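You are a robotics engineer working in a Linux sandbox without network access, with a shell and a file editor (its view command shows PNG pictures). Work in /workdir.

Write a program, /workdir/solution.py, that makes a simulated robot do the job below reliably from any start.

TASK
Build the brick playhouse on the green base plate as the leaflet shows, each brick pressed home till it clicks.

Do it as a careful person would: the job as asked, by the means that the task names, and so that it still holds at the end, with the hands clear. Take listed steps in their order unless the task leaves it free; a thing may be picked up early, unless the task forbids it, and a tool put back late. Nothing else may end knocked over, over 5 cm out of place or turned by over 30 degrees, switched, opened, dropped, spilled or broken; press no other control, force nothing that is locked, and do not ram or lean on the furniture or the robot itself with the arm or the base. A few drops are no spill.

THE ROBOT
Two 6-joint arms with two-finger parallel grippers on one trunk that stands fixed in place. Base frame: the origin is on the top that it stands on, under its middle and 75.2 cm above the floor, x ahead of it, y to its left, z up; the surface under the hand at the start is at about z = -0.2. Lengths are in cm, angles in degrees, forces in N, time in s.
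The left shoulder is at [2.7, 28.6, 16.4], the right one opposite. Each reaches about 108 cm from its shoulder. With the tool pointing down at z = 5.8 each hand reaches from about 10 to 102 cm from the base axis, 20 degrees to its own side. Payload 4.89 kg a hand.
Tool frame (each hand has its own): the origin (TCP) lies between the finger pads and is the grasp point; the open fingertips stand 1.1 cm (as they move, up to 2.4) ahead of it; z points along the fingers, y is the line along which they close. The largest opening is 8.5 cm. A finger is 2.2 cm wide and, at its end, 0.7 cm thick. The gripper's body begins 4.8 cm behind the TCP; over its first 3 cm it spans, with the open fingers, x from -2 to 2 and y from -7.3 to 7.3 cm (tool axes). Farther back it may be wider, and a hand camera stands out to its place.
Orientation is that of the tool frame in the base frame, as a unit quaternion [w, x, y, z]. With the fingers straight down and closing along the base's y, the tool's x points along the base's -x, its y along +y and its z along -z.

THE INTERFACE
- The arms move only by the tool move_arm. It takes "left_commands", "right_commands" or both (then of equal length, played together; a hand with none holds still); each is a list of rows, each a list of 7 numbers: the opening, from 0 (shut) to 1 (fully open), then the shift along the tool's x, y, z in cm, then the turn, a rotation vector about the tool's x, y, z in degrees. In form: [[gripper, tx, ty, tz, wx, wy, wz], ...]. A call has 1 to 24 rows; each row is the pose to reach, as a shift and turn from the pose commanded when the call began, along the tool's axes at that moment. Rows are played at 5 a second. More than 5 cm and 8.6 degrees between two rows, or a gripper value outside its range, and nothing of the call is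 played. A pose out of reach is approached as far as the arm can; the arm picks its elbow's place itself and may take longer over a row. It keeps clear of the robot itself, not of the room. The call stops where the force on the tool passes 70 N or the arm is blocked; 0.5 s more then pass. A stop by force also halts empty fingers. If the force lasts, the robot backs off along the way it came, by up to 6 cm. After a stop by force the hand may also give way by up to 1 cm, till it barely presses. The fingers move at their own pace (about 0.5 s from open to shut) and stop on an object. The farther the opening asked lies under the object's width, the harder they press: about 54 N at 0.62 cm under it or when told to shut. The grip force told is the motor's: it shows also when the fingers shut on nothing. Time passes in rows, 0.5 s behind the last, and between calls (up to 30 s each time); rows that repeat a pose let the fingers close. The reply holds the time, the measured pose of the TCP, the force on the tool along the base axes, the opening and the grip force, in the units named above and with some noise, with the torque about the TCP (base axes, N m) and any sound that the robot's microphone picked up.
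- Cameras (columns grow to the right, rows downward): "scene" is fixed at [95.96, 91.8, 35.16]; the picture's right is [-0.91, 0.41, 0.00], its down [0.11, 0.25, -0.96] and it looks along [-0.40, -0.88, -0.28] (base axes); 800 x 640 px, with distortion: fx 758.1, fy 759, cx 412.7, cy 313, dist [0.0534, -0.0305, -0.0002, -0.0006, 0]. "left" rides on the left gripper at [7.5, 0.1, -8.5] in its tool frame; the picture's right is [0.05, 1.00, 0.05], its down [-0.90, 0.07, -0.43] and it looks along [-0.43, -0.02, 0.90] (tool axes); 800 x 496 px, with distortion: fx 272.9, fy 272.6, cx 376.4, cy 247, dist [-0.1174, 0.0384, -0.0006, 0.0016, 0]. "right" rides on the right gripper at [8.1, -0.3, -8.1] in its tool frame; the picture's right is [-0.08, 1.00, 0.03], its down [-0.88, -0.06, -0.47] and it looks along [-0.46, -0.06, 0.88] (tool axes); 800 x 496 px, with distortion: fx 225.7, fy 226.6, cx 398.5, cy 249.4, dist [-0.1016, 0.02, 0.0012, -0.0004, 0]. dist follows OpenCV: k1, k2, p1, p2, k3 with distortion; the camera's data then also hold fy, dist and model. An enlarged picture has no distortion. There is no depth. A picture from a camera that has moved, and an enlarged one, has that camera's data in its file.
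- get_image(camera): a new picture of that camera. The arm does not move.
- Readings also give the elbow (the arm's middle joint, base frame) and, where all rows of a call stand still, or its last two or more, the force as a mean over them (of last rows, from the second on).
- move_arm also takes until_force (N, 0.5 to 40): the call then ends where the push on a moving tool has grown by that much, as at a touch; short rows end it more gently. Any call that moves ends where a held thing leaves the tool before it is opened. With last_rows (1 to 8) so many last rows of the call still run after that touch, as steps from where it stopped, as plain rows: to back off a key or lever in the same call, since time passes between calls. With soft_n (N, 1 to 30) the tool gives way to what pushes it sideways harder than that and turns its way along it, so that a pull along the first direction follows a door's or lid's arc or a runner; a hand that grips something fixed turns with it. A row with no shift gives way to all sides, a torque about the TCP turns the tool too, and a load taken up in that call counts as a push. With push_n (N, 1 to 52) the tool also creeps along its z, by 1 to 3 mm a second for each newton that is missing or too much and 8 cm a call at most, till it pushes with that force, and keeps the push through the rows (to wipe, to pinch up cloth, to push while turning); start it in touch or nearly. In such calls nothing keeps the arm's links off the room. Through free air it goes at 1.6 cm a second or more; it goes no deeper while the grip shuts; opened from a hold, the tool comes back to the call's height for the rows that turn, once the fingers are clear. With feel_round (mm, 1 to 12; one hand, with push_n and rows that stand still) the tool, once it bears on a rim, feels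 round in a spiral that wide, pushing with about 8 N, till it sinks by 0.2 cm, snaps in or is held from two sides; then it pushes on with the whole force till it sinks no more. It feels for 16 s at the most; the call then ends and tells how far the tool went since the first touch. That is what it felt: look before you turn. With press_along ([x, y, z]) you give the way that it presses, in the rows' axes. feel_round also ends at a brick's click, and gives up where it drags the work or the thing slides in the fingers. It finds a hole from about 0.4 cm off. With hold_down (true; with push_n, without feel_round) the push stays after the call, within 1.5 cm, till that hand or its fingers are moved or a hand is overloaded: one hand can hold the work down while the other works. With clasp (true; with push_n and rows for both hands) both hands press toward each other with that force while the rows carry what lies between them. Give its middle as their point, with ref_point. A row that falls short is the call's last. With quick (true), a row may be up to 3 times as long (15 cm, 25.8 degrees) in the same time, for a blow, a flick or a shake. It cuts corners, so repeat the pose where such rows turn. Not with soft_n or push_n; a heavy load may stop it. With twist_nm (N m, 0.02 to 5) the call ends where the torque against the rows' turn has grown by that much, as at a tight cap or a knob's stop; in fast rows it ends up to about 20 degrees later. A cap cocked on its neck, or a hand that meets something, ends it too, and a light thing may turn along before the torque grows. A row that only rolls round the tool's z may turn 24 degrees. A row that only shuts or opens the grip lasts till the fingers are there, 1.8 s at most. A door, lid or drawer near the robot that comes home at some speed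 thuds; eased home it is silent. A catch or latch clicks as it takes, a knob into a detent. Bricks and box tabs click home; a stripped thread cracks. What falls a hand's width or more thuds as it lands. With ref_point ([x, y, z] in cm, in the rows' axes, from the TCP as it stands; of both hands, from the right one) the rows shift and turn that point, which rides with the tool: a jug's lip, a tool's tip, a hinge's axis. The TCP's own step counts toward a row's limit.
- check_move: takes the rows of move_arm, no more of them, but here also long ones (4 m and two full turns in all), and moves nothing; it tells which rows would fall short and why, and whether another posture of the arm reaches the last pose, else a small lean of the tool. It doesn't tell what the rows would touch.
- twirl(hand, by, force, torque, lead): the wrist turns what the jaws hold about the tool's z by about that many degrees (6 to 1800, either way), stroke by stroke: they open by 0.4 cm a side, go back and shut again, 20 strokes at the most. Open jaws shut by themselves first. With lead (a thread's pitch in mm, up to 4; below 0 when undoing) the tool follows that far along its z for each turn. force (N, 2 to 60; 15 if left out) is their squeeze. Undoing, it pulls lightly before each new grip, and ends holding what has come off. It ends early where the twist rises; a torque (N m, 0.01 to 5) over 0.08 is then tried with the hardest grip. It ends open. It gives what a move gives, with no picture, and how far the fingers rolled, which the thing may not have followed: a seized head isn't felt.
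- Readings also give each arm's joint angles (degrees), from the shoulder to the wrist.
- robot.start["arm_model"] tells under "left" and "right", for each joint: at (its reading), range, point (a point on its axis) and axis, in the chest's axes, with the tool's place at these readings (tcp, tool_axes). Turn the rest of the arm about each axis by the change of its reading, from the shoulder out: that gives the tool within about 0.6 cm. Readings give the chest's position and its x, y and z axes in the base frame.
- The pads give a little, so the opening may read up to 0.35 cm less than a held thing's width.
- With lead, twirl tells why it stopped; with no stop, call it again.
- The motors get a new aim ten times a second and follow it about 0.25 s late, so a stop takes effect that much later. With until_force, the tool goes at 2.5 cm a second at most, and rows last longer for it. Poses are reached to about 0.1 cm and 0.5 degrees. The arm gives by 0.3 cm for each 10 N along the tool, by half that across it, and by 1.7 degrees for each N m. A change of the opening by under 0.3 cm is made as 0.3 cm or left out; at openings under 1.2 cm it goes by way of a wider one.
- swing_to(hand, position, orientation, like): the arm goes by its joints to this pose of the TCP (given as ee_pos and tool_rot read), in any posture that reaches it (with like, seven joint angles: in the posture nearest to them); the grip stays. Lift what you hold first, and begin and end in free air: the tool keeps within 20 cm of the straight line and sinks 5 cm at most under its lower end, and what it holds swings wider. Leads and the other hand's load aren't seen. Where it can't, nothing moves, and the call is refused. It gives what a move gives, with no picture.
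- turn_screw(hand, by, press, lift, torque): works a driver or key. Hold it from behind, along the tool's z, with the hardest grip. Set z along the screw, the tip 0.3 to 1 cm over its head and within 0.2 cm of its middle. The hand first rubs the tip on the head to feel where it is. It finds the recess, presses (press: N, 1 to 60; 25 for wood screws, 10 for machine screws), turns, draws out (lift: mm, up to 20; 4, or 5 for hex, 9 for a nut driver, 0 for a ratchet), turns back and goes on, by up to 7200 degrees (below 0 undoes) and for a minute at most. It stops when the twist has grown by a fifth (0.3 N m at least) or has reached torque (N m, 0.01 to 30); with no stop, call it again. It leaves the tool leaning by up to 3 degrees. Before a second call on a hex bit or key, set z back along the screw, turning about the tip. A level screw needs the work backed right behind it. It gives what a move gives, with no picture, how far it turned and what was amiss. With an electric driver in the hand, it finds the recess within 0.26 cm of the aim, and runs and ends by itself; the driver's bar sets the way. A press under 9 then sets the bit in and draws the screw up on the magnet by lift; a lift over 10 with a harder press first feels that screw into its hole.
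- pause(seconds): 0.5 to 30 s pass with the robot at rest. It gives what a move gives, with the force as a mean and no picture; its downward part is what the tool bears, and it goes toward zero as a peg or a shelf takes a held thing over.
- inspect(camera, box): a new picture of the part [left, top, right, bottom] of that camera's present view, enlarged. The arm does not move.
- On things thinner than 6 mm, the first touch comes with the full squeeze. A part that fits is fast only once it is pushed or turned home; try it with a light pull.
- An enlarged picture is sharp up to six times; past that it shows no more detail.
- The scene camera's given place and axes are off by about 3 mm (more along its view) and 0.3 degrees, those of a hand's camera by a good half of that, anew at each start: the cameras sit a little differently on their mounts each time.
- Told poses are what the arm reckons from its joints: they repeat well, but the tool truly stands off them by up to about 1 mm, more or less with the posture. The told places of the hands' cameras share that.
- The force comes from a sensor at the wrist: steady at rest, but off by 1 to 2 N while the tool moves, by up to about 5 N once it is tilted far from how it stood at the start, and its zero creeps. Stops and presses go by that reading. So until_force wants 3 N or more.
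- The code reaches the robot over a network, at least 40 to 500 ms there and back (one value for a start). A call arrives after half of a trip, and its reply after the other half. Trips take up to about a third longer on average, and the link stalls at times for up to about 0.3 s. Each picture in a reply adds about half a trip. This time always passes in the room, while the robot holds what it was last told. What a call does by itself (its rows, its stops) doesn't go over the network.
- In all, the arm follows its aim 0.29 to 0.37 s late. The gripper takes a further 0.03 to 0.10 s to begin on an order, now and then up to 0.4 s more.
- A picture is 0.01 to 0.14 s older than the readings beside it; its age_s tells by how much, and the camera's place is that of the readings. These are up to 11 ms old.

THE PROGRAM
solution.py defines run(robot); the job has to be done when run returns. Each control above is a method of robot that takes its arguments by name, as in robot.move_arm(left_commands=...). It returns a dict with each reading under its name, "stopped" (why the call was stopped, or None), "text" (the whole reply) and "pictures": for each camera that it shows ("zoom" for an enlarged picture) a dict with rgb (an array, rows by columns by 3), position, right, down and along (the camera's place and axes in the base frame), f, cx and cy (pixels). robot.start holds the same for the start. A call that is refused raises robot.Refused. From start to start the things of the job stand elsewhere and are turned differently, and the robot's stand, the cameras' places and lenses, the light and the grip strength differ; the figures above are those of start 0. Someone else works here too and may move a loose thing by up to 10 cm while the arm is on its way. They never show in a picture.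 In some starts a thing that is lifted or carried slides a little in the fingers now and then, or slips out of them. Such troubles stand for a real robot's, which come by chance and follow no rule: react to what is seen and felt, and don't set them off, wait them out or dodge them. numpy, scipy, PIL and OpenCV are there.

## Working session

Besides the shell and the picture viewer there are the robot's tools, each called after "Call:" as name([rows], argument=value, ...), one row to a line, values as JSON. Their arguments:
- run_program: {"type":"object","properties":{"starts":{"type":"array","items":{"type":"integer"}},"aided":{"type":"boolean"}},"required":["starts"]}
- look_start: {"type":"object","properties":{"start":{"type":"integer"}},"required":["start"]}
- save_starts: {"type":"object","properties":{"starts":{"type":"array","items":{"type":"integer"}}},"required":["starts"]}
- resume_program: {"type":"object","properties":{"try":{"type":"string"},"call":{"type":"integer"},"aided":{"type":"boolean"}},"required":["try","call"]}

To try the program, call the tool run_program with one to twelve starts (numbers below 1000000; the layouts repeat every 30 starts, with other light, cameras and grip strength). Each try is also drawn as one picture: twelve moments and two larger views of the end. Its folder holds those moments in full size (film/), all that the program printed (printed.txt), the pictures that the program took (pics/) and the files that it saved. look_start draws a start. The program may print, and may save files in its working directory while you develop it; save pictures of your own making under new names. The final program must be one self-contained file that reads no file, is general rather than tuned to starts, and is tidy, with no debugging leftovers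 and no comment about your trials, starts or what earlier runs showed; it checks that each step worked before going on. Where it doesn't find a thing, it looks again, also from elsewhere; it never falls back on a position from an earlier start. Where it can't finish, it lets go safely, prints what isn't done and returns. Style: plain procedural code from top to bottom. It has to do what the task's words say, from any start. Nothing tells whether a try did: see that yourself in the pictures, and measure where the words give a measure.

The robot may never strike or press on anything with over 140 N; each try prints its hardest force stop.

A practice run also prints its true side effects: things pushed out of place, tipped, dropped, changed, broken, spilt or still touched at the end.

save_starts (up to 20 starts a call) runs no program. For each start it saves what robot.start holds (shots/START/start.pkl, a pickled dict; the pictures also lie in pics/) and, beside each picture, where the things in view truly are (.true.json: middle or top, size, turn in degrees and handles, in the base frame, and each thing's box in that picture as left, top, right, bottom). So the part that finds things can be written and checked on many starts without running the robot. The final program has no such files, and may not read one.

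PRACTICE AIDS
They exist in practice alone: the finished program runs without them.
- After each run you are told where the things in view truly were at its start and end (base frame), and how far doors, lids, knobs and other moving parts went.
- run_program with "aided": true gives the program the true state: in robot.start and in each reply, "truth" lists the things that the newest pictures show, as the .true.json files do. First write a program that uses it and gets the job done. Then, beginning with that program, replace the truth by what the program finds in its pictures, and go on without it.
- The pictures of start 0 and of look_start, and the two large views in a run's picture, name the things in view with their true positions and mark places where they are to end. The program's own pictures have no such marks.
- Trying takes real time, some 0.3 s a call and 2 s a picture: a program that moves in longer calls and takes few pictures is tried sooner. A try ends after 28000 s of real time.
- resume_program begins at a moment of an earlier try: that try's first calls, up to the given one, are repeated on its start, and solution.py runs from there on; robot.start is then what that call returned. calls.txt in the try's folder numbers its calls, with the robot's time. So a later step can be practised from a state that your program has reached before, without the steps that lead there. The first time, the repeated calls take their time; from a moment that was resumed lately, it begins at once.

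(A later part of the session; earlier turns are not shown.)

```bash
cd /workdir && cat src/a_head.py src/b_vision.py
```

```text
"""Builds the brick playhouse of the leaflet on the green base plate.

Lengths are in cm and angles in degrees. A pose is a 4 x 4 matrix. A brick's own frame lies in
the middle of its underside, with x along its rows of studs and z up.
"""
import functools
import itertools

import cv2
import numpy as np
from scipy.ndimage import gaussian_filter, gaussian_filter1d
from scipy.optimize import least_squares
from scipy.signal import fftconvolve
from scipy.sparse.csgraph import connected_components
from scipy.spatial.transform import Rotation

PITCH, LAYER, PLATE_HEIGHT, EAVE_HEIGHT = 1.6, 1.92, 0.64, 0.71
STUD_HEIGHT, STUD_RADIUS, HOLE_RADIUS, TUBE_RADIUS = 0.44, 0.465, 0.305, 0.5
ON_STUDS = 0.38  # how high over its seat a brick rests before it is pressed

# Each kind: its sort of colour, studs along x and y, and its height without the studs.
KINDS = {
    "base plate": ("green", 12, 8, PLATE_HEIGHT),
    "brown 2x4": ("warm", 4, 2, LAYER),
    "window": ("cool", 2, 1, 2 * LAYER),
    "yellow 2x2": ("warm", 2, 2, LAYER),
    "yellow 2x4": ("warm", 4, 2, LAYER),
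    "yellow 2x6": ("warm", 6, 2, LAYER),
    "roof slope": ("warm", 3, 3, LAYER),
    "grey 2x2": ("cool", 2, 2, LAYER),
    "blue 2x2": ("cool", 2, 2, LAYER),
    "light blue 2x6": ("cool", 6, 2, LAYER),
}
# Kinds that differ only in how vivid their colour is, the duller one first.
TWINS = [("brown 2x4", "yellow 2x4"), ("grey 2x2", "blue 2x2")]

# The leaflet: step, kind, the brick's middle in studs from the plate's corner, layer and turn.
LEAFLET = [
    (2, "brown 2x4", 3, 6, 0, 0),
    (2, "brown 2x4", 1, 3, 0, 90),
    (2, "brown 2x4", 5, 3, 0, 90),
    (3, "window", 3, 6.5, 1, 0),
    (4, "yellow 2x4", 1, 5, 1, 90),
    (4, "yellow 2x4", 5, 5, 1, 90),
    (4, "yellow 2x2", 1, 2, 1, 0),
    (4, "yellow 2x2", 5, 2, 1, 0),
    (5, "yellow 2x4", 1, 5, 2, 90),
    (5, "yellow 2x4", 5, 5, 2, 90),
    (6, "yellow 2x6", 3, 2, 2, 0),
    (7, "roof slope", 1.5, 5.5, 3, -90),
    (7, "roof slope", 4.5, 5.5, 3, 90),
    (8, "roof slope", 1.5, 2.5, 3, -90),
    (8, "roof slope", 4.5, 2.5, 3, 90),
    (8, "grey 2x2", 3, 6, 4, 0),
    (9, "blue 2x2", 11, 2, 0, 0),
    (9, "blue 2x2", 11, 6, 0, 0),
    (10, "light blue 2x6", 11, 4, 1, 90),
]

# The leaflet's stand: its width, its length up the face and its lean, and on that face the
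# front corner of the plate in each drawing, from the middle of the lower edge.
STAND_WIDTH, STAND_LENGTH, STAND_LEAN = 43.0, 31.5, 30.0
DRAWN_CORNERS = [(-13.0, 19.7), (-2.8, 19.3), (6.8, 19.2), (17.2, 19.6), (-14.0, 10.3), (-3.1, 10.3),
                 (6.7, 10.4), (17.2, 10.2), (-13.7, 1.4), (-3.7, 1.4), (8.6, 0.9)]


class GiveUp(Exception):
    """The job can't be taken any further."""


# ---------------------------------------------------------------- geometry

def shift(x=0.0, y=0.0, z=0.0):
    pose = np.eye(4)
    pose[:3, 3] = x, y, z
    return pose


def turn(x=0.0, y=0.0, z=0.0):
    pose = np.eye(4)
    pose[:3, :3] = Rotation.from_rotvec([x, y, z], degrees=True).as_matrix()
    return pose


def inverse(pose):
    return np.linalg.inv(pose)


def carry(pose, points):
    """The points of a frame, seen from outside it."""
    return np.asarray(points, float) @ pose[:3, :3].T + pose[:3, 3]


def turn_of(pose):
    return Rotation.from_matrix(pose[:3, :3]).as_rotvec(degrees=True)


def yaw_of(pose):
    return np.degrees(np.arctan2(pose[1, 0] - pose[0, 1], pose[0, 0] + pose[1, 1]))


def tilt_of(pose):
    return np.degrees(np.arccos(np.clip(pose[2, 2], -1, 1)))


def wrap(angle):
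    return (angle + 180) % 360 - 180


def length(vectors):
    return np.linalg.norm(vectors, axis=-1)


def unit(vectors):
    return vectors / (length(vectors)[..., None] + 1e-9)


def mesh(xs, ys, zs):
    return np.stack(np.meshgrid(xs, ys, zs, indexing="ij"), -1).reshape(-1, 3).astype(float)


def size_of(kind):
    _, along, across, height = KINDS[kind]
    return np.array([along * PITCH - 0.04, across * PITCH - 0.04, height])


def corners_of(kind, margin=0.0):
    x, y, z = size_of(kind) * [0.5, 0.5, 1] + [margin, margin, STUD_HEIGHT]
    return mesh([-x, x], [-y, y], [0, z])


def stud_grid(along, across, z):
    return mesh((np.arange(along) - (along - 1) / 2) * PITCH,
                (np.arange(across) - (across - 1) / 2) * PITCH, [z])


def studs_of(kind):
    """The middles of the studs' tops. A roof slope has one row, at its high side."""
    _, along, across, height = KINDS[kind]
    studs = stud_grid(along, across, height + STUD_HEIGHT)
    return studs[studs[:, 1] > 1] if kind == "roof slope" else studs


def rims(middles, radius=HOLE_RADIUS, facing=1):
    """Samples of the rims of round holes: point, tangent, two face normals, outward way."""
    angles = np.arange(16) * np.pi / 8
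    out = np.tile(np.c_[np.cos(angles), np.sin(angles), 0 * angles], (len(middles), 1))
    normal = 0 * out + [0, 0, facing]
    points = np.repeat(middles, 16, 0) + radius * out
    return np.stack([points, np.cross(normal, out), normal, normal, out], 1)


@functools.cache
def outline(kind):
    """Samples of a brick's straight edges, like those of rims but with no outward way."""
    x, y, z = size_of(kind) * [0.5, 0.5, 1]
    top = [(y - PITCH, z), (-y, EAVE_HEIGHT)] if kind == "roof slope" else [(-y, z)]
    section = np.array([(0, *corner) for corner in [(-y, 0), (y, 0), (y, z)] + top])
    following = np.roll(section, -1, 0)
    end = np.array([1.0, 0, 0])
    normals = unit(np.cross(following - section, end))
    edges = []
    for k, (a, b) in enumerate(zip(section, following)):
        if normals[k - 1] @ normals[k] < 0.8:
            edges.append((a - x * end, a + x * end, normals[k - 1], normals[k]))
        edges += [(a + x * way, b + x * way, normals[k], way) for way in (end, -end)]
    return np.array([(a + unit(b - a) * s, unit(b - a), first, second, 0 * a)
                     for a, b, first, second in edges
                     for s in np.arange(0.2, length(b - a) - 0.15, 0.2)])


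@functools.cache
def edges_of(kind):
    """Samples of the holes in a brick's studs, of the tubes in its underside and of its outline."""
    tubes = stud_grid(KINDS[kind][1] - 1, KINDS[kind][2] - 1, 0)
    return np.concatenate([rims(studs_of(kind)), rims(tubes, TUBE_RADIUS, -1), outline(kind)])


def stud_ends(kind):
    """Samples, like those of an outline, of the studs' outer rims as they show from the side."""
    ends = rims(studs_of(kind), STUD_RADIUS)
    return np.stack([ends[:, 0], ends[:, 1], ends[:, 4] / 5, ends[:, 4] / 5, 0 * ends[:, 4]], 1)


def lies_of(kind):
    """A brick's turns onto each face that it can lie on."""
    if kind == "roof slope":
        return [turn(), turn(x=-90), turn(y=90), turn(y=-90), turn(x=155)]
    return [turn(), turn(x=90), turn(y=90), turn(x=180)]


def slope_height(y):
    """The height of a roof slope's top, from its eave up to its row of studs."""
    half = size_of("roof slope")[1] / 2
    return np.interp(y, [-half, half - PITCH], [EAVE_HEIGHT, LAYER])


def gaps_to(points, kind, pose):
    """How far each point is outside a brick and its studs (below 0: inside)."""
    local = carry(inverse(pose), points)
    x, y, z = size_of(kind) * [0.5, 0.5, 1]
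    top = slope_height(local[..., 1]) if kind == "roof slope" else z
    body = np.maximum.reduce([abs(local[..., 0]) - x, abs(local[..., 1]) - y,
                              local[..., 2] - top, -local[..., 2]])
    beside = length(local[..., None, :2] - studs_of(kind)[:, :2]).min(-1) - STUD_RADIUS
    return np.minimum(body, np.maximum(beside, abs(local[..., 2] - z) - STUD_HEIGHT))


def top_of(kind, pose):
    return carry(pose, corners_of(kind))[:, 2].max()


def foot_of(kind, pose):
    return carry(pose, np.r_[outline(kind), stud_ends(kind)][:, 0])[:, 2].min()


def overlap(kind, pose, other_kind, other_pose):
    x, y, _ = size_of(kind) / 2 - 0.5
    inside = mesh(np.linspace(-x, x, 7), np.linspace(-y, y, 3), [0.6])
    return gaps_to(carry(pose, inside), other_kind, other_pose).min() < 0


def hidden_by(points, eye, kind, pose):
    """Whether a brick lies between each point and the eye."""
    start, end = carry(inverse(pose), points), carry(inverse(pose), eye)
    box = size_of(kind) * [[-0.5, -0.5, 0], [0.5, 0.5, 1]]
    crossings = (box[:, None] - start) / (end - start + 1e-9)
    return crossings.max(0).min(1) > np.maximum(crossings.min(0).max(1), 0.005)


# ---------------------------------------------------------------- pictures

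def camera_pose(picture):
    pose = shift(*picture["position"])
    axes = np.array([picture["right"], picture["down"], picture["along"]], float).T
    pose[:3, :3] = Rotation.from_matrix(axes).as_matrix()
    return pose


def make_view(picture, pose):
    return {"pose": pose, "rgb": picture["rgb"], "dist": picture.get("dist"),
            "light": (picture["rgb"].astype(np.float32) / 255) ** 2.2 + 0.015,
            "grey": np.log(picture["rgb"].astype(np.float32).sum(2) + 30),
            "focal": np.array([picture["f"], picture.get("fy", picture["f"])]),
            "centre": np.array([picture["cx"], picture["cy"]])}


def project(view, points):
    local = carry(inverse(view["pose"]), points)
    flat = local[..., :2] / np.maximum(local[..., 2:], 0.5)
    if view["dist"] is not None:
        square = np.minimum((flat ** 2).sum(-1, keepdims=True), 2.5)
        flat = flat * (1 + square * (view["dist"][0] + square * view["dist"][1]))
    return flat * view["focal"] + view["centre"]


def in_view(view, points, border=4):
    pixels = project(view, points)
    limit = np.array(view["rgb"].shape[1::-1]) - 1 - border
    return ((pixels >= border) & (pixels <= limit)).all(-1)


def sample(view, layer, points):
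    """The picture's values at a table (rows by columns) of points."""
    return cv2.remap(view[layer], project(view, points).astype(np.float32), None,
                     cv2.INTER_LINEAR, borderMode=cv2.BORDER_REPLICATE)


def level_points(view, height, step):
    """A table of points that covers what the view shows of a level plane."""
    rows, columns = view["rgb"].shape[:2]
    eye = view["pose"][:3, 3]
    rays = (mesh([0, columns], [0, rows], [1]) - [*view["centre"], 0]) / [*view["focal"], 1]
    rays = rays @ view["pose"][:3, :3].T
    spread = np.clip(rays * (height - eye[2]) / np.minimum(rays[:, 2:], -0.2), -30, 30)
    low, high = eye + spread.min(0), eye + spread.max(0) + step
    xs, ys = np.arange(low[0], high[0], step), np.arange(low[1], high[1], step)
    return np.stack(np.broadcast_arrays(xs[None], ys[:, None], height), -1)


def find_studs(view, height):
    """The dark round holes of studs, as points on the level plane at this height."""
    step = 0.05
    points = level_points(view, height, step)
    flat = cv2.GaussianBlur(sample(view, "grey", points), (0, 0), 0.7)
    slope_y, slope_x = np.gradient(flat)
    strength, direction = np.hypot(slope_x, slope_y), np.arctan2(slope_y, slope_x)
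    strength = strength / (strength + 0.004)
    xs, ys = np.meshgrid(*[np.arange(-9, 10, dtype=np.float32)] * 2)
    ring = np.exp(-0.5 * ((np.hypot(xs, ys) - HOLE_RADIUS / step) / 0.6) ** 2)
    ring, outward = ring / ring.sum(), np.arctan2(ys, xs)
    score = sum(weight * cv2.filter2D(strength * wave(n * direction), -1, ring * wave(n * outward))
                for n, weight in ((1, 0.4), (2, 0.4), (3, 0.2)) for wave in (np.cos, np.sin))
    studs = points[(score == cv2.dilate(score, np.ones((33, 33)))) & (score > 0.6)]
    return studs[in_view(view, studs)]


def stud_colours(view, studs):
    angles = np.arange(12) * np.pi / 6
    ring = 0.38 * np.c_[np.cos(angles), np.sin(angles), 0 * angles]
    return np.median(sample(view, "rgb", studs[:, None] + ring), 1) + 1.0


def colour_sort(rgb):
    red, green, blue = rgb
    return "green" if green > max(1.25 * red, 1.1 * blue) else "warm" if red > 1.4 * blue else "cool"


def colour_of(view, brick):
    """The colour of the most vivid fifth of a brick; glare and shade dull the rest."""
    steps = np.linspace(-0.46, 0.46, 15)
    inside = size_of(brick["kind"]) * (mesh(steps, steps, steps[::2]) + [0, 0, 0.5])
    inside = inside[gaps_to(inside, brick["kind"], np.eye(4)) < -0.05]
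    colours = sample(view, "rgb", carry(brick["pose"], inside)[None])[0] + 1.0
    return np.median(colours[np.argsort(np.ptp(colours, axis=1))[-len(colours) // 5:]], 0)


def vividness(view, brick):
    """How strongly yellow or blue a brick is."""
    red, green, blue = colour_of(view, brick)
    return max(green - blue, blue - red)


# ---------------------------------------------------------------- fitting shapes to pictures

def visible_edges(edges, view, pose):
    """The edge samples that face the camera: point, tangent, way across, and whether on a rim."""
    points = carry(pose, edges[:, 0])
    tangent, first, second, out = (edges[:, k] @ pose[:3, :3].T for k in range(1, 5))
    sight = unit(view["pose"][:3, 3] - points)
    is_rim = length(out) > 0.5
    across = np.where(is_rim[:, None], out, unit(np.cross(tangent, sight)))
    seen = np.maximum((first * sight).sum(1), (second * sight).sum(1)) > np.where(is_rim, 0.4, 0.15)
    seen &= in_view(view, points)
    return points[seen], tangent[seen], across[seen], is_rim[seen]


def contrast(edges, view, pose):
    """A quick measure, up to 1, of how well a shape at this pose meets the picture's edges."""
    points, _, across, is_rim = visible_edges(edges, view, pose)
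    if not len(points):
        return 0.0
    pairs = points[:, None] + across[:, None] * [[-0.08], [0.08]]
    brighter = np.diff(sample(view, "grey", pairs), axis=1)[:, 0]
    other = length(np.diff(np.log(sample(view, "light", pairs)), axis=1)[:, 0])
    return np.where(is_rim, np.tanh(brighter / 0.1), np.tanh(other / 0.9)).mean()


def match_edges(edges, view, pose, span):
    """For each sample, the nearest strong edge of the picture as one equation for the pose."""
    points, tangent, across, is_rim = visible_edges(edges, view, pose)
    if not len(points):
        return np.zeros((0, 7)), np.zeros(0), is_rim, is_rim
    step = max(span / 10, 0.01)
    offsets = np.arange(-round(span / step) - 3, round(span / step) + 4) * step
    light = sample(view, "light", points[:, None] + across[:, None] * offsets[:, None])
    rise = gaussian_filter1d(light, 1.5, axis=1, order=1) / step
    brighter = rise.sum(2) / light.sum(2).mean(1, keepdims=True)
    other = length(rise / light.mean(1, keepdims=True)) / 2
    strength = np.where(is_rim[:, None], brighter, other)
    before, here, after = strength[:, 2:-4], strength[:, 3:-3], strength[:, 4:-2]
    peaks = (here > before) & (here >= after) & (here > 1)
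    best = (peaks * np.sqrt(abs(here)) * np.exp(-(offsets[3:-3] / span) ** 2)).argmax(1)
    before, here, after, found = (a[np.arange(len(best)), best] for a in (before, here, after, peaks))
    fine = np.clip((before - after) / np.minimum(before - 2 * here + after, -1e-9) / 2, -0.5, 0.5)
    observed = points + across * (offsets[best + 3] + fine * step)[:, None]
    normal = unit(np.cross(tangent, observed - view["pose"][:3, 3]))
    widening = is_rim * (normal * across).sum(1)
    slopes = np.c_[normal, np.cross(points - pose[:3, 3], normal), widening]
    return slopes, (normal * (observed - points)).sum(1), found, is_rim


def fit(edges, view, pose, spans=(0.2, 0.14, 0.1, 0.07, 0.05)):
    """Draws a shape onto the picture's edges.

    Returns its pose and, for the samples on rims and on straight edges, whether they are met.
    """
    for span in spans:
        slopes, misses, found, is_rim = match_edges(edges, view, pose, span)
        change = np.zeros(7)
        for width in span * np.array([1, 0.7, 0.5, 0.4, 0.3, 0.3]):
            weights = found * np.where(is_rim, 1, 0.7)
            weights = weights / (1 + ((slopes @ change - misses) / width) ** 2) ** 2
            stiffness = slopes.T @ (slopes * weights[:, None]) + np.diag([0.01] * 3 + [0.1] * 3 + [5])
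            change = np.linalg.solve(stiffness, slopes.T @ (weights * misses))
        spot = pose[:3, 3]
        pose = shift(*(spot + change[:3])) @ turn(*np.degrees(change[3:6])) @ shift(*-spot) @ pose
    met = found & (abs(slopes @ change - misses) < 0.035)
    return pose, met[is_rim], met[~is_rim]


def share(met):
    return met.sum() / max(len(met), 1)


def fit_brick(kind, view, guesses, tries=3, edges=None):
    """The best fit of a brick that grows from the most promising guesses at its pose."""
    edges, bricks = edges_of(kind) if edges is None else edges, []
    for guess in sorted(guesses, key=lambda pose: -contrast(edges, view, pose))[:tries]:
        pose, on_rims, on_lines = fit(edges, view, guess)
        quality = (share(on_rims if len(on_rims) else on_lines) + share(on_lines)) / 2
        bricks.append({"kind": kind, "pose": pose, "quality": quality})
    return max(bricks, key=lambda brick: brick["quality"])


def is_whole(view, brick):
    """Whether the picture shows all of a brick and an edge on each side, so that it isn't part of more."""
    edges, pose = outline(brick["kind"]), brick["pose"]
    for side in np.r_[np.eye(3), -np.eye(3)]:
        found = match_edges(edges[(edges[:, 2:4] @ side).max(1) > 0.9], view, pose, 0.1)[2]
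        if abs(pose[2, :3] @ side) < 0.7 and share(found) < 0.65:
            return False
    return in_view(view, carry(pose, corners_of(brick["kind"], 0.6))).all()


def likeness(own, seen):
    """Step and origin (complex numbers) for which seen = step * own + origin fits best."""
    return np.linalg.lstsq(np.c_[own, np.ones(len(own))], seen, rcond=None)[0]


def lattice(studs):
    """Numbers studs by column and row. Returns those that keep to one grid, and their numbers."""
    spots = studs[:, 0] + 1j * studs[:, 1]
    steps = (spots[:, None] - spots).ravel()
    steps = steps[abs(abs(steps) - PITCH) < 0.36]
    step = np.median(abs(steps)) * np.exp(1j * np.angle((steps ** 4).sum()) / 4)
    origin = spots[np.argmin(abs(spots - spots.mean()))]
    for reach in (2.5, 5, 20):
        exact = (spots - origin) / step
        numbers = np.round(exact)
        kept = (abs(exact - numbers) < 0.3) & (abs(exact) < reach)
        if len(set(numbers[kept])) > 1:
            step, origin = likeness(numbers[kept], spots[kept])
    numbers = numbers[kept]
    if np.ptp(numbers.imag) > np.ptp(numbers.real):
        numbers = numbers * 1j
    return studs[kept], numbers - numbers.real.min() - 1j * numbers.imag.min()


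def pose_from_studs(view, seen, own, lean=(0, 0)):
    """The pose, with this lean, that brings a brick's own studs onto the sight lines to the seen ones."""
    frame = shift(*view["pose"][:3, 3]) @ turn(*lean)
    rays = carry(inverse(frame), seen)
    step, origin = likeness(own[:, 0] + 1j * own[:, 1], (rays[:, 0] + 1j * rays[:, 1]) / -rays[:, 2])
    spot = np.array([origin.real, origin.imag, -1]) / abs(step) - [0, 0, own[0, 2]]
    return frame @ shift(*spot) @ turn(z=np.degrees(np.angle(step)))


def stud_groups(view, height):
    """The sets of like-coloured studs that stand one pitch apart."""
    studs = find_studs(view, height)
    if len(studs) < 2:
        return []
    colours = stud_colours(view, studs)
    tints = unit(colours)
    joined = abs(length(studs[:, None] - studs) - PITCH) < 0.33
    count, labels = connected_components(joined & (length(tints[:, None] - tints) < 0.3))
    return [(colour_sort(np.median(colours[labels == k], 0)), *lattice(studs[labels == k]))
            for k in range(count) if (labels == k).sum() > 1]


def recognise(view, colour, studs, numbers):
    """The brick that a set of studs belongs to, or None."""
    for kind in KINDS:
        own = studs_of(kind)
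        extent = np.round(np.ptp(own[:, :2], axis=0) / PITCH)
        if (KINDS[kind][0] == colour != "green" and len(studs) >= 0.7 * len(own)
                and (extent == [numbers.real.max(), numbers.imag.max()]).all()):
            steps = PITCH * np.c_[numbers.real, numbers.imag, 0 * numbers.real]
            leans = mesh(np.arange(-30, 31, 6), np.arange(-30, 31, 6), [0])
            fits = [fit_brick(kind, view, [pose_from_studs(view, studs, matched, lean)
                                           for lean in leans[length(leans) < 33]])
                    for matched in (own.min(0) + steps, own.max(0) - steps)]
            brick = max(fits, key=lambda candidate: candidate["quality"])
            return brick if brick["quality"] > 0.6 and is_whole(view, brick) else None
    return None


def outline_guesses(view, kind, lie):
    """The poses, shifted and spun from this one, at which a brick's upper face best meets the picture."""
    step, edges = 0.1, outline(kind)
    edges = edges[(edges[:, 2:4] @ lie[2, :3]).max(1) > 0.7]
    corners, tangents = carry(lie, edges[:, 0]), edges[:, 1] @ lie[:3, :3].T
    middle = corners.mean(0)
    points = level_points(view, middle[2], step)
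    flat = cv2.GaussianBlur(np.log(sample(view, "light", points)), (0, 0), 0.8)
    slope_y, slope_x = np.gradient(flat, axis=(0, 1))
    grain = ((slope_y - 1j * slope_x) ** 2).sum(2)
    grain = gaussian_filter(grain / (abs(grain) + 0.002), 0.8) * in_view(view, points)
    yaws, scores = np.arange(0, 360, 5), []
    for spin in np.exp(1j * np.radians(yaws)):
        offsets = np.round((corners - middle) @ [spin, 1j * spin, 0] / step)
        pattern = np.zeros((121, 121), np.complex64)
        cells = 60 - offsets.imag.astype(int), 60 - offsets.real.astype(int)
        pattern[cells] = np.conj(tangents @ [spin, 1j * spin, 0]) ** 2 / len(offsets)
        scores.append(fftconvolve(grain, pattern, "same").real)
    best = np.max(scores, 0)
    peaks = (best == cv2.dilate(best, np.ones((7, 7)))) & (best > 0.3)
    order = np.argsort(-best[peaks])
    return [shift(*spot) @ turn(z=yaw) @ shift(*-middle) @ lie
            for spot, yaw in zip(points[peaks][order], yaws[np.argmax(scores, 0)][peaks][order])]
```

```bash
cd /workdir && cat src/c_motion.py src/e_task.py src/h_job.py; cat dev/t28.py; python3 dev/ends.py 027
```

```text
# ---------------------------------------------------------------- the arms
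# A hand's frame is its tool frame turned upright: z points from the fingertips to the wrist and
# the camera rides on the side of -x.

HANDS = {"left": 1, "right": -1}
UPRIGHT = np.diag([-1.0, 1.0, -1.0, 1.0])
FULL_GAP, HAND_LENGTH, ARM_RADIUS = 8.52, 24.2, 7.0
SHOULDER_HEIGHT, UPPER_ARM, FOREARM, ARM_OFFSET, WRIST_LENGTH = 16.4, 42.5, 39.2, 13.3, 10.0
ROW_SHIFT, ROW_TURN, HIGH = 4.8, 8.0, 29.0

# What is known of the robot and the room; run() fills it.
world = {}


def tip_length(gap):
    """How far the fingertips stand ahead of the tool's origin at this opening."""
    return np.interp(gap, [0, 1.6, 3.2, 4.8, 6.4, 7.4, 8.5], [2.42, 2.45, 2.36, 2.17, 1.83, 1.52, 1.1])


def measured(hand):
    w, x, y, z = world["reading"][hand + "_tool_rot"]
    pose = shift(*world["reading"][hand + "_ee_pos"])
    pose[:3, :3] = Rotation.from_quat([x, y, z, w]).as_matrix()
    return pose @ UPRIGHT


def finger_gap(hand):
    return world["reading"][hand + "_finger_gap"]


def fingertips(hand):
    return measured(hand) @ shift(z=-tip_length(finger_gap(hand)))


def force_on(hand):
    return np.array(world["reading"][hand + "_force"])


def arm_heading(hand, pose):
    x, y = carry(pose, [0, 0, HAND_LENGTH])[:2] - world[hand]["foot"]
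    aside = np.arcsin(ARM_OFFSET / max(np.hypot(x, y), ARM_OFFSET))
    return np.degrees(np.arctan2(y, x) + HANDS[hand] * aside)


def wrist_angle(hand, pose):
    return wrap(yaw_of(pose) - arm_heading(hand, pose))


def wrist_points(hand, pose):
    """Points along the middle of the arm, from the gripper's body to the end of the forearm."""
    across = carry(turn(z=arm_heading(hand, pose)), [0, 1, 0])
    body, wrist = carry(pose, [[0, 0, 10], [0, 0, HAND_LENGTH]])
    behind = wrist + WRIST_LENGTH * unit(np.cross(pose[:3, 2], across))
    joints = [body, wrist, behind, behind + ARM_OFFSET * HANDS[hand] * across]
    return np.concatenate([np.linspace(a, b, 4) for a, b in zip(joints, joints[1:])])


def gap_to_stand(points):
    local = carry(inverse(world["stand"] @ turn(y=-STAND_LEAN)), points)
    return length(local - np.clip(local, [-1, -STAND_WIDTH / 2, 0], [0, STAND_WIDTH / 2, STAND_LENGTH])).min()


def clear_of_stand(hand, pose, round_tips, round_wrist=6.5):
    """Whether the fingers, the gripper, its camera and the wrist keep off the leaflet's stand."""
    bulk = np.r_[carry(pose, [[0, -3, 6], [0, 3, 6], [-7.5, 0, 9]]), wrist_points(hand, pose)]
    return gap_to_stand(bulk) > round_wrist and gap_to_stand(carry(pose, [0, 0, -2])) > round_tips


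def upper_arm(hand, pose):
    """Points along the middle of the upper arm with the hand at this pose."""
    shoulder = shift(*world[hand]["foot"], SHOULDER_HEIGHT) @ turn(z=arm_heading(hand, pose))
    x, _, z = carry(inverse(shoulder), wrist_points(hand, pose)[-1])
    bend = (UPPER_ARM ** 2 + x * x + z * z - FOREARM ** 2) / (2 * UPPER_ARM * np.hypot(x, z))
    rise = np.degrees(np.arctan2(z, x) + np.arccos(min(bend, 1)))
    return carry(shoulder @ turn(y=-rise), mesh(np.linspace(0, 25, 11), [-ARM_OFFSET * HANDS[hand]], [0]))


def crowding(hand, pose):
    """How far the upper arm would brush the leaflet's stand aside with the hand at this pose."""
    return max(ARM_RADIUS - gap_to_stand(upper_arm(hand, pose)), 0)


def reachable(hand, pose, spare=1.0):
    """Whether a hand can get to a pose, with something to spare for corrections."""
    points = wrist_points(hand, pose)
    stretch = points[-1] - [*world[hand]["foot"], SHOULDER_HEIGHT]
    return (abs(wrist_angle(hand, pose)) < 173 - 6 * spare - tilt_of(pose) / 3
            and length(stretch[:2]) > 12 + spare and length(stretch) < UPPER_ARM + FOREARM - 1 - spare
            and points[3:, 2].min() > world["table"] + 11 and clear_of_stand(hand, pose, 1, 5.7 + spare))


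def path(hand, start, goal, step=ROW_SHIFT):
    """The poses of a straight way, turning to the side that the wrist allows."""
    ends = []
    for pose in (start, goal):
        yaw = arm_heading(hand, pose) + wrist_angle(hand, pose)
        ends.append(np.r_[pose[:3, 3], turn_of(pose @ turn(z=-yaw)), yaw])
    change = ends[1] - ends[0]
    count = int(max(length(change[:3]) / step, length(change[3:]) / ROW_TURN)) + 1
    return [shift(*values[:3]) @ turn(*values[3:6]) @ turn(z=values[6])
            for values in np.linspace(*ends, count + 1)[1:]]


def listen(reply):
    """Counts the bricks that have clicked home and not popped up again, off one brick or several."""
    for line in reply["text"].splitlines():
        if line.startswith("heard"):
            world["clicks"] += line.count("click") - ("pop" in line)


def commands_for(paths):
    """The rows that take the hands along their poses."""
    commands = {}
    for hand, poses in paths.items():
        steps = [UPRIGHT @ inverse(world[hand]["aim"]) @ pose @ UPRIGHT for pose in poses]
        opening = min(world[hand]["gap"] / FULL_GAP, 1.0)
        commands[hand + "_commands"] = [np.r_[opening, step[:3, 3], turn_of(step)].tolist() for step in steps]
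    return commands


def play(paths, **options):
    """Takes the hands along their poses. Returns whether they got to the end unstopped."""
    count = max(map(len, paths.values()))
    for first in range(0, count, 21):
        parts = {hand: (poses + poses[-1:] * count)[first:min(first + 21, count)]
                 for hand, poses in paths.items()}
        reply = world["reading"] = world["robot"].move_arm(**commands_for(parts), **options)
        listen(reply)
        for hand, poses in parts.items():
            follow_aim(hand, poses, reply["stopped"])
        short = max(length((world[hand]["aim"] - poses[-1])[:3, 3]) for hand, poses in parts.items())
        if reply["stopped"] or short > 1.5:
            return False
    return True


def follow_aim(hand, poses, stopped):
    """Keeps track of the commanded pose, round which the measured one scatters a little."""
    now, aim = measured(hand), poses[-1]
    if stopped:
        way = [pose for start, goal in zip([world[hand]["aim"]] + poses, poses)
               for pose in path(hand, start, goal, 0.04)]
        aim = min(way, key=lambda pose: length(pose[:3, 3] - now[:3, 3]))
    error, load = inverse(aim) @ now, length(force_on(hand))
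    if length(error[:3, 3]) > 0.3 + 0.07 * load or length(turn_of(error)) > 1.2 + 0.2 * load:
        aim = now
    elif load < 6:
        aim = aim @ shift(*error[:3, 3] * [0.6, 0.6, 0.3 * (load < 2)]) @ turn(*0.4 * turn_of(error))
    world[hand]["aim"] = aim


def move(hand, *legs, **options):
    """Takes a hand along legs, each a goal and the length of the steps that lead to it."""
    poses = [world[hand]["aim"]]
    for goal, step in legs:
        poses += path(hand, poses[-1], goal, step)
    return play({hand: poses[1:]}, **options)


def set_fingers(hand, gap):
    world[hand]["gap"] = gap
    play({hand: [world[hand]["aim"]] * 2})


def raised(pose, height):
    """The pose, lifted to this height if it lies lower."""
    return shift(z=max(height - pose[2, 3], 0)) @ pose


def standing_things():
    """Kind and pose of all that is known to stand on the table."""
    things = [(brick["kind"], brick["pose"]) for brick in world["loose"]]
    if world["plate"] is not None:
        things += [(kind, world["plate"] @ pose) for kind, pose in world["built"]]
    return things


def travel(hand, goal):
    """Takes a hand to a pose, with its fingers and its load clear of all that stands on the way."""
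    other, = set(HANDS) - {hand}
    park(other)
    start, load = world[hand]["aim"], world[hand]["load"]
    way = np.linspace(start[:2, 3], goal[:2, 3], 20)
    tops = [top_of(*thing) for thing in standing_things() if length(way - thing[1][:2, 3]).min() < 14]
    hanging = 2.5 if load is None else max(pose[2, 3] - foot_of(load["kind"], pose @ load["held"])
                                           for pose in (start, goal))
    height = max(tops + [world["table"] + 3.2]) + 1.8 + hanging
    while height < HIGH + 3 and not all(clear_of_stand(hand, pose, 7)
                                        for pose in path(hand, raised(start, height), raised(goal, height))):
        height += 2
    poses = [raised(start, height), raised(goal, height), goal]
    legs = [(pose, ROW_SHIFT if load is None else 3.0)
            for pose, last in zip(poses, [start] + poses) if not np.allclose(pose, last)]
    return not legs or move(hand, *legs)


def park(*hands, aside=39):
    """Folds the arms back, out of each other's way."""
    paths = {}
    for hand in hands:
        start, goal = world[hand]["aim"], shift(36, aside * HANDS[hand], HIGH + 3)
        if length(start[:3, 3] - goal[:3, 3]) > 1:
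            paths[hand] = path(hand, start, raised(start, HIGH - 3)) + path(hand, raised(start, HIGH - 3), goal)
    if paths:
        play(paths)


def rest():
    """Folds both arms so that the upper arms keep well behind the leaflet's stand."""
    park(*HANDS, aside=29)


def look(hand, points):
    """An enlarged picture of these points from a hand's camera."""
    whole = dict(world[hand]["lens"], pose=measured(hand) @ world[hand]["mount"])
    size = np.array(whole["rgb"].shape[1::-1])
    pixels = project(whole, points)
    low = np.clip(pixels.min(0), 0, size - 40)
    high = np.clip(pixels.max(0), low + 40, size)
    reply = world["robot"].inspect(camera=hand, box=[int(side) for side in (*low, *high)])
    listen(reply)
    picture = reply["pictures"]["zoom"]
    return make_view(picture, camera_pose(picture) @ world[hand]["camera error"])


def look_down(hand, spot, height=HIGH, yaw=0.0, half=(12, 18)):
    """Takes a hand over a spot and looks at the table round it."""
    if world[hand]["load"] is None:
        world[hand]["gap"] = FULL_GAP
    frame = shift(*spot[:2]) @ turn(z=yaw)
    while not clear_of_stand(hand, frame @ shift(1, 0, height), 7):
        height += 2
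    travel(hand, frame @ shift(1, 0, height))
    return look(hand, carry(frame, mesh([-half[0], half[0]], [-half[1], half[1]], [2.5])))


def hand_for(spot):
    """The hand that is at work with a brick, or else the one on the spot's side."""
    return max(HANDS, key=lambda hand: (world[hand]["load"] is not None, HANDS[hand] * spot[1]))


# ---------------------------------------------------------------- choosing a grip

def hand_points(gap):
    """Points on the fingers, their links, the camera and the gripper's body, from between the fingertips."""
    fingers = np.concatenate([
        mesh(np.linspace(-1.1, 1.1, 7), [0, 0.35, 0.7], [0, 0.35]),
        mesh(np.linspace(-1.1, 1.1, 5), [0, 0.7, 1.35], np.linspace(0.8, 3.6, 5)),
        mesh(np.linspace(-2, 2, 5), [0, 1.2, 2.4], [4.0]),
        mesh(np.linspace(-2, 2, 5), [3, 4.5], [6.0])]) + [0, gap / 2, 0]
    return np.concatenate([fingers, fingers * [1, -1, 1], mesh([-11, -8.5, -6], [-2.5, 0, 2.5], [7.8]),
                           mesh([4.2], [-3, 0, 3], [10, 12.5, 15])])


def room_for(tips, gap, things):
    """The least distance between the hand, with its fingertips at this pose, and the things."""
    points = carry(tips, hand_points(gap))
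    near = [thing for thing in things if length(thing[1][:2, 3] - tips[:2, 3]) < 18]
    return min([gaps_to(points, *thing).min() for thing in near] + [5.0])


def room_on_table(tips, gap, brick):
    """The least distance between the hand and the table with all on it but this brick."""
    others = [thing for thing in standing_things() if not same_place({"pose": thing[1]}, brick)]
    return min(room_for(tips, gap, others), carry(tips, hand_points(gap))[:, 2].min() - world["table"])


def grips_on(kind):
    """The ways to hold a brick: the fingertips' pose on it, the width held and a cost."""
    long, wide, height = size_of(kind)
    studs = studs_of(kind)
    level = height - (1.6 if kind == "window" else 1.0)
    ways = []
    if kind != "roof slope":
        reach = min(long / 2 - 1.1, 1.7)
        ways += [(shift(x, 0, level), wide, abs(x) + (kind == "window"))
                 for x in np.arange(-1.6, 1.7, 0.4) if abs(x) < reach]
    if long < 7:
        middle = -0.6 if kind == "roof slope" else 0.0
        ways += [(shift(0, middle + y, level) @ turn(z=90), long, 0.1 * long + 2 * abs(y))
                 for y in (-0.3, 0, 0.3)]
    if kind == "window":
        ways += [(shift(z=0.8) @ tips, width, cost + 1.5) for tips, width, cost in ways]
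    else:
        ways += [(shift(x, studs[:, 1].mean(), height + 0.12), np.ptp(studs[:, 1]) + 2 * STUD_RADIUS, 3 + abs(x))
                 for x in np.unique(studs[:, 0])[1:] - PITCH / 2]
    return [{"tips": tips @ turn(z=flip), "width": width, "cost": cost, "by studs": tips[2, 3] > height}
            for tips, width, cost in ways for flip in (0, 180)]


def hand_pose(tips, width):
    return tips @ shift(z=tip_length(width))


def awkwardness(hand, pose):
    """A cost for a wrist near its stop and for a camera or an upper arm near the leaflet's stand."""
    camera = max(12 - gap_to_stand(carry(pose, [-10, 0, 8])), 0)
    return max(abs(wrist_angle(hand, pose)) - 100, 0) / 150 + 0.3 * (camera + crowding(hand, pose))


def placing_grips(hand, kind, target):
    """The grips with which a brick can be brought to its place on the plate."""
    grips = []
    for grip in grips_on(kind):
        tips = shift(z=0.35 * grip["by studs"]) @ target @ grip["tips"]
        pose = hand_pose(world["plate"] @ tips, grip["width"])
        room = room_for(tips, grip["width"] + 0.5, world["built"])
        if room > (0.0 if grip["by studs"] else 0.25) and reachable(hand, pose):
            outlook = 0.08 * length(carry(tips, [-8, 0, 0])[:2])
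            grips.append(dict(grip, cost=grip["cost"] + outlook + awkwardness(hand, pose)))
    return grips


def misses_at(pose):
    """How often a grip at about this pose of the hand has failed for the present brick."""
    return sum(abs(carry(pose - other, 3 * np.eye(3))).max() < 0.7 for other in world["missed"])


def best_pick(hand, brick, grips):
    """The best of the grips for a brick as it lies, or None."""
    kind, (long, wide, _) = brick["kind"], size_of(brick["kind"])
    picks = []
    for spin in range(0, 360, 360 if kind == "roof slope" else 90 if long == wide else 180):
        for grip in grips:
            tips = brick["pose"] @ turn(z=spin) @ grip["tips"]
            pose = hand_pose(tips, grip["width"])
            for slack in (0.55,) if grip["by studs"] else (1.0, 0.5):
                gap = grip["width"] + slack
                room = room_on_table(tips, gap, brick)
                if room > (0.03 if grip["by studs"] else 0.12) and reachable(hand, pose) and misses_at(pose) < 2:
                    cost = grip["cost"] + awkwardness(hand, pose) + 5 * max(0.5 - room, 0) - slack
                    cost += misses_at(pose)
                    picks.append(dict(grip, cost=cost, hand=hand, brick=brick, spin=spin, gap=gap))
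    return min(picks, key=lambda pick: pick["cost"], default=None)


def choose_pick(bricks, target):
    """The best hand, brick and grip for a place on the plate, or None."""
    picks = []
    for hand in HANDS if bricks else ():
        grips = placing_grips(hand, bricks[0]["kind"], target)
        for brick in bricks:
            across = -HANDS[hand] * brick["pose"][1, 3]
            pick = best_pick(hand, brick, grips) if across < 22 and tilt_of(brick["pose"]) < 35 else None
            if pick:
                picks.append(dict(pick, cost=pick["cost"] + 0.3 * max(across + 5, 0)))
    return min(picks, key=lambda pick: pick["cost"], default=None)


# ---------------------------------------------------------------- the job

def set_up(robot):
    world.update(robot=robot, reading=robot.start, clicks=0, table=0.0, plate=None, loose=[], vivid={},
                 missed=[], stand=shift(30), built=[("base plate", np.eye(4))])
    for hand in HANDS:
        picture = robot.start["pictures"][hand]
        world[hand] = {"aim": measured(hand), "gap": FULL_GAP, "load": None, "camera error": np.eye(4),
                       "lens": make_view(picture, None),
                       "mount": inverse(measured(hand)) @ camera_pose(picture),
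                       "foot": np.array(robot.start["arm_model"][hand]["point"][0][:2])}


def prepare():
    """Finds the leaflet's stand and the plate, calibrates both cameras and finds the bricks."""
    if not search_stand():
        raise GiveUp("The leaflet is nowhere to be seen.")
    world["stand's place"] = world["stand"]
    if not search_plate():
        raise GiveUp("The base plate is nowhere to be seen.")
    for hand in sorted(HANDS, key=lambda name: name != hand_for(world["plate"][:3, 3])):
        if not (calibrate(hand) or any(search_plate() and calibrate(hand) for _ in range(3))):
            raise GiveUp(f"The {hand} camera can't be calibrated on the plate.")
    if world["plate"][0, 0] > 0:
        world["plate"] = world["plate"] @ turn(z=180)
    survey()


def add_brick(kind, target):
    """Fetches one brick and presses it home. Returns whether it sits."""
    world["clicks"], world["missed"], surveys = len(world["built"]) - 1, [], [3.0, -3.0]
    make_room()
    for _ in range(20):
        if kind in missing_kinds() and len(surveys) > 1:
            survey(surveys.pop())
        bricks = [brick for brick in world["loose"] if brick["kind"] == kind]
        bricks = [brick for brick in bricks if over_plate(brick["pose"])] or bricks
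        pick = choose_pick(bricks, target)
        if pick is None:
            if keep_stand_back() or any(lay_better(brick, target) for brick in bricks):
                continue
            if not surveys:
                break
            survey(surveys.pop())
            continue
        hand, spot = pick["hand"], pick["brick"]["pose"][:3, 3]
        yaw = yaw_of(pick["brick"]["pose"] @ turn(z=pick["spin"]) @ pick["tips"])
        note_bricks(look_down(hand, spot + carry(turn(z=yaw), [2, 0, 0]), 20 + spot[2] / 2, yaw, (10, 11)))
        watch_stand()
        pick = choose_pick([brick for brick in world["loose"]
                            if brick["kind"] == kind and length(brick["pose"][:3, 3] - spot) < 3], target)
        if pick is None:
            find_again(hand, kind, spot)
        elif take(pick) and set_brick(pick["hand"], target) and press_home(pick["hand"], kind, target):
            return True
    return False


def build():
    for step, kind, column, row, layer, spin in LEAFLET[len(world["built"]) - 1:]:
        target = shift((column - 6) * PITCH, (row - 4) * PITCH, PLATE_HEIGHT + layer * LAYER) @ turn(z=spin)
        if not add_brick(kind, target):
            raise GiveUp(f"No {kind} could be found, fetched and set.")
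        if not all_clicked():
            print(f"The {kind} of step {step} looks pressed home, but a click was not heard.")
        world["built"].append((kind, target))


def tidy_up():
    """Leaves the hands empty and clear of the work, and the leaflet where it stood."""
    for hand in HANDS:
        if world[hand]["load"] is not None:
            lay_down(hand, world[hand]["load"]["origin"])
    if "stand's place" in world:
        slide_stand(world["stand's place"])
    rest()


def run(robot):
    set_up(robot)
    try:
        prepare()
        build()
    except (GiveUp, robot.Refused) as reason:
        print(reason)
    for step, kind, *_ in LEAFLET[len(world["built"]) - 1:]:
        print(f"Not done: the {kind} of step {step}.")
    tidy_up()
exec(open('dev/replay.py').read())
import stand as SF
src=open('src/d_find.py').read(); a=src.index('def spot_stand'); b=src.index('def watch_stand')
import re
exec(re.sub(r'return guess if score > [\d.]+ else None','return guess,score,sizes[np.argmax([t[0] for t in trials])%len(sizes)]',src[a:b]))
C=pickle.load(open('dev/sift.pkl','rb')) if os.path.exists('dev/sift.pkl') else {}
L=[int(x) for x in sys.argv[1:]] or [49]+list(range(1000,1039)); t0=time.time()
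for s in L:
    p=pickle.load(open(f'shots/{s}/start.pkl','rb'))['pictures']['scene']; v=make_view(p,camera_pose(p)); g,sc,k=spot_stand(v,shift(30),22)
    if s not in C:
        try: C[s]=SF.stand(f'shots/{s}/pics/000_scene.png')
        except Exception: C[s]=np.zeros(3)
    print(s,'%.2f'%sc,'k%.2f'%k,'d',(np.r_[g[:2,3],yaw_of(g)]-C[s]).round().astype(int),end=' ;' if s%4 else '\n')
pickle.dump(C,open('dev/sift.pkl','wb')); print((time.time()-t0)/len(L))

for f in sorted(glob.glob('runs/022_start31/pics/*scene.png'),key=lambda s:int(os.path.basename(s).split('_')[0]))[-2:]: print('toppled',spot_stand(load(f),shift(30),22)[1])
for s in (1001,1004,1017): print('elsewhere',spot_stand(load(f'shots/{s}/pics/000_scene.png'),shift(30,45),22)[1],spot_stand(load(f'shots/{s}/pics/000_scene.png'),shift(*C[s][:2])@turn(z=C[s][2])@shift(y=15),9)[1])
print(spot_stand(load('runs/027_start49/pics/006_left.png'),shift(30),22)[1:])Traceback (most recent call last):
  File "/workdir/dev/ends.py", line 5, in <module>
    p=sorted(glob.glob(d+'/pics/*zoom.png'),key=lambda s:int(os.path.basename(s).split('_')[0]))[-1]
      ~~~~~~~~~~~~~~~~~~~~~~~~~~~~~~~~~~~~~~~~~~~~~~~~~~~~~~~~~~~~~~~~~~~~~~~~~~~~~~~~~~~~~~~~~~^^^^
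IndexError: list index out of range
```

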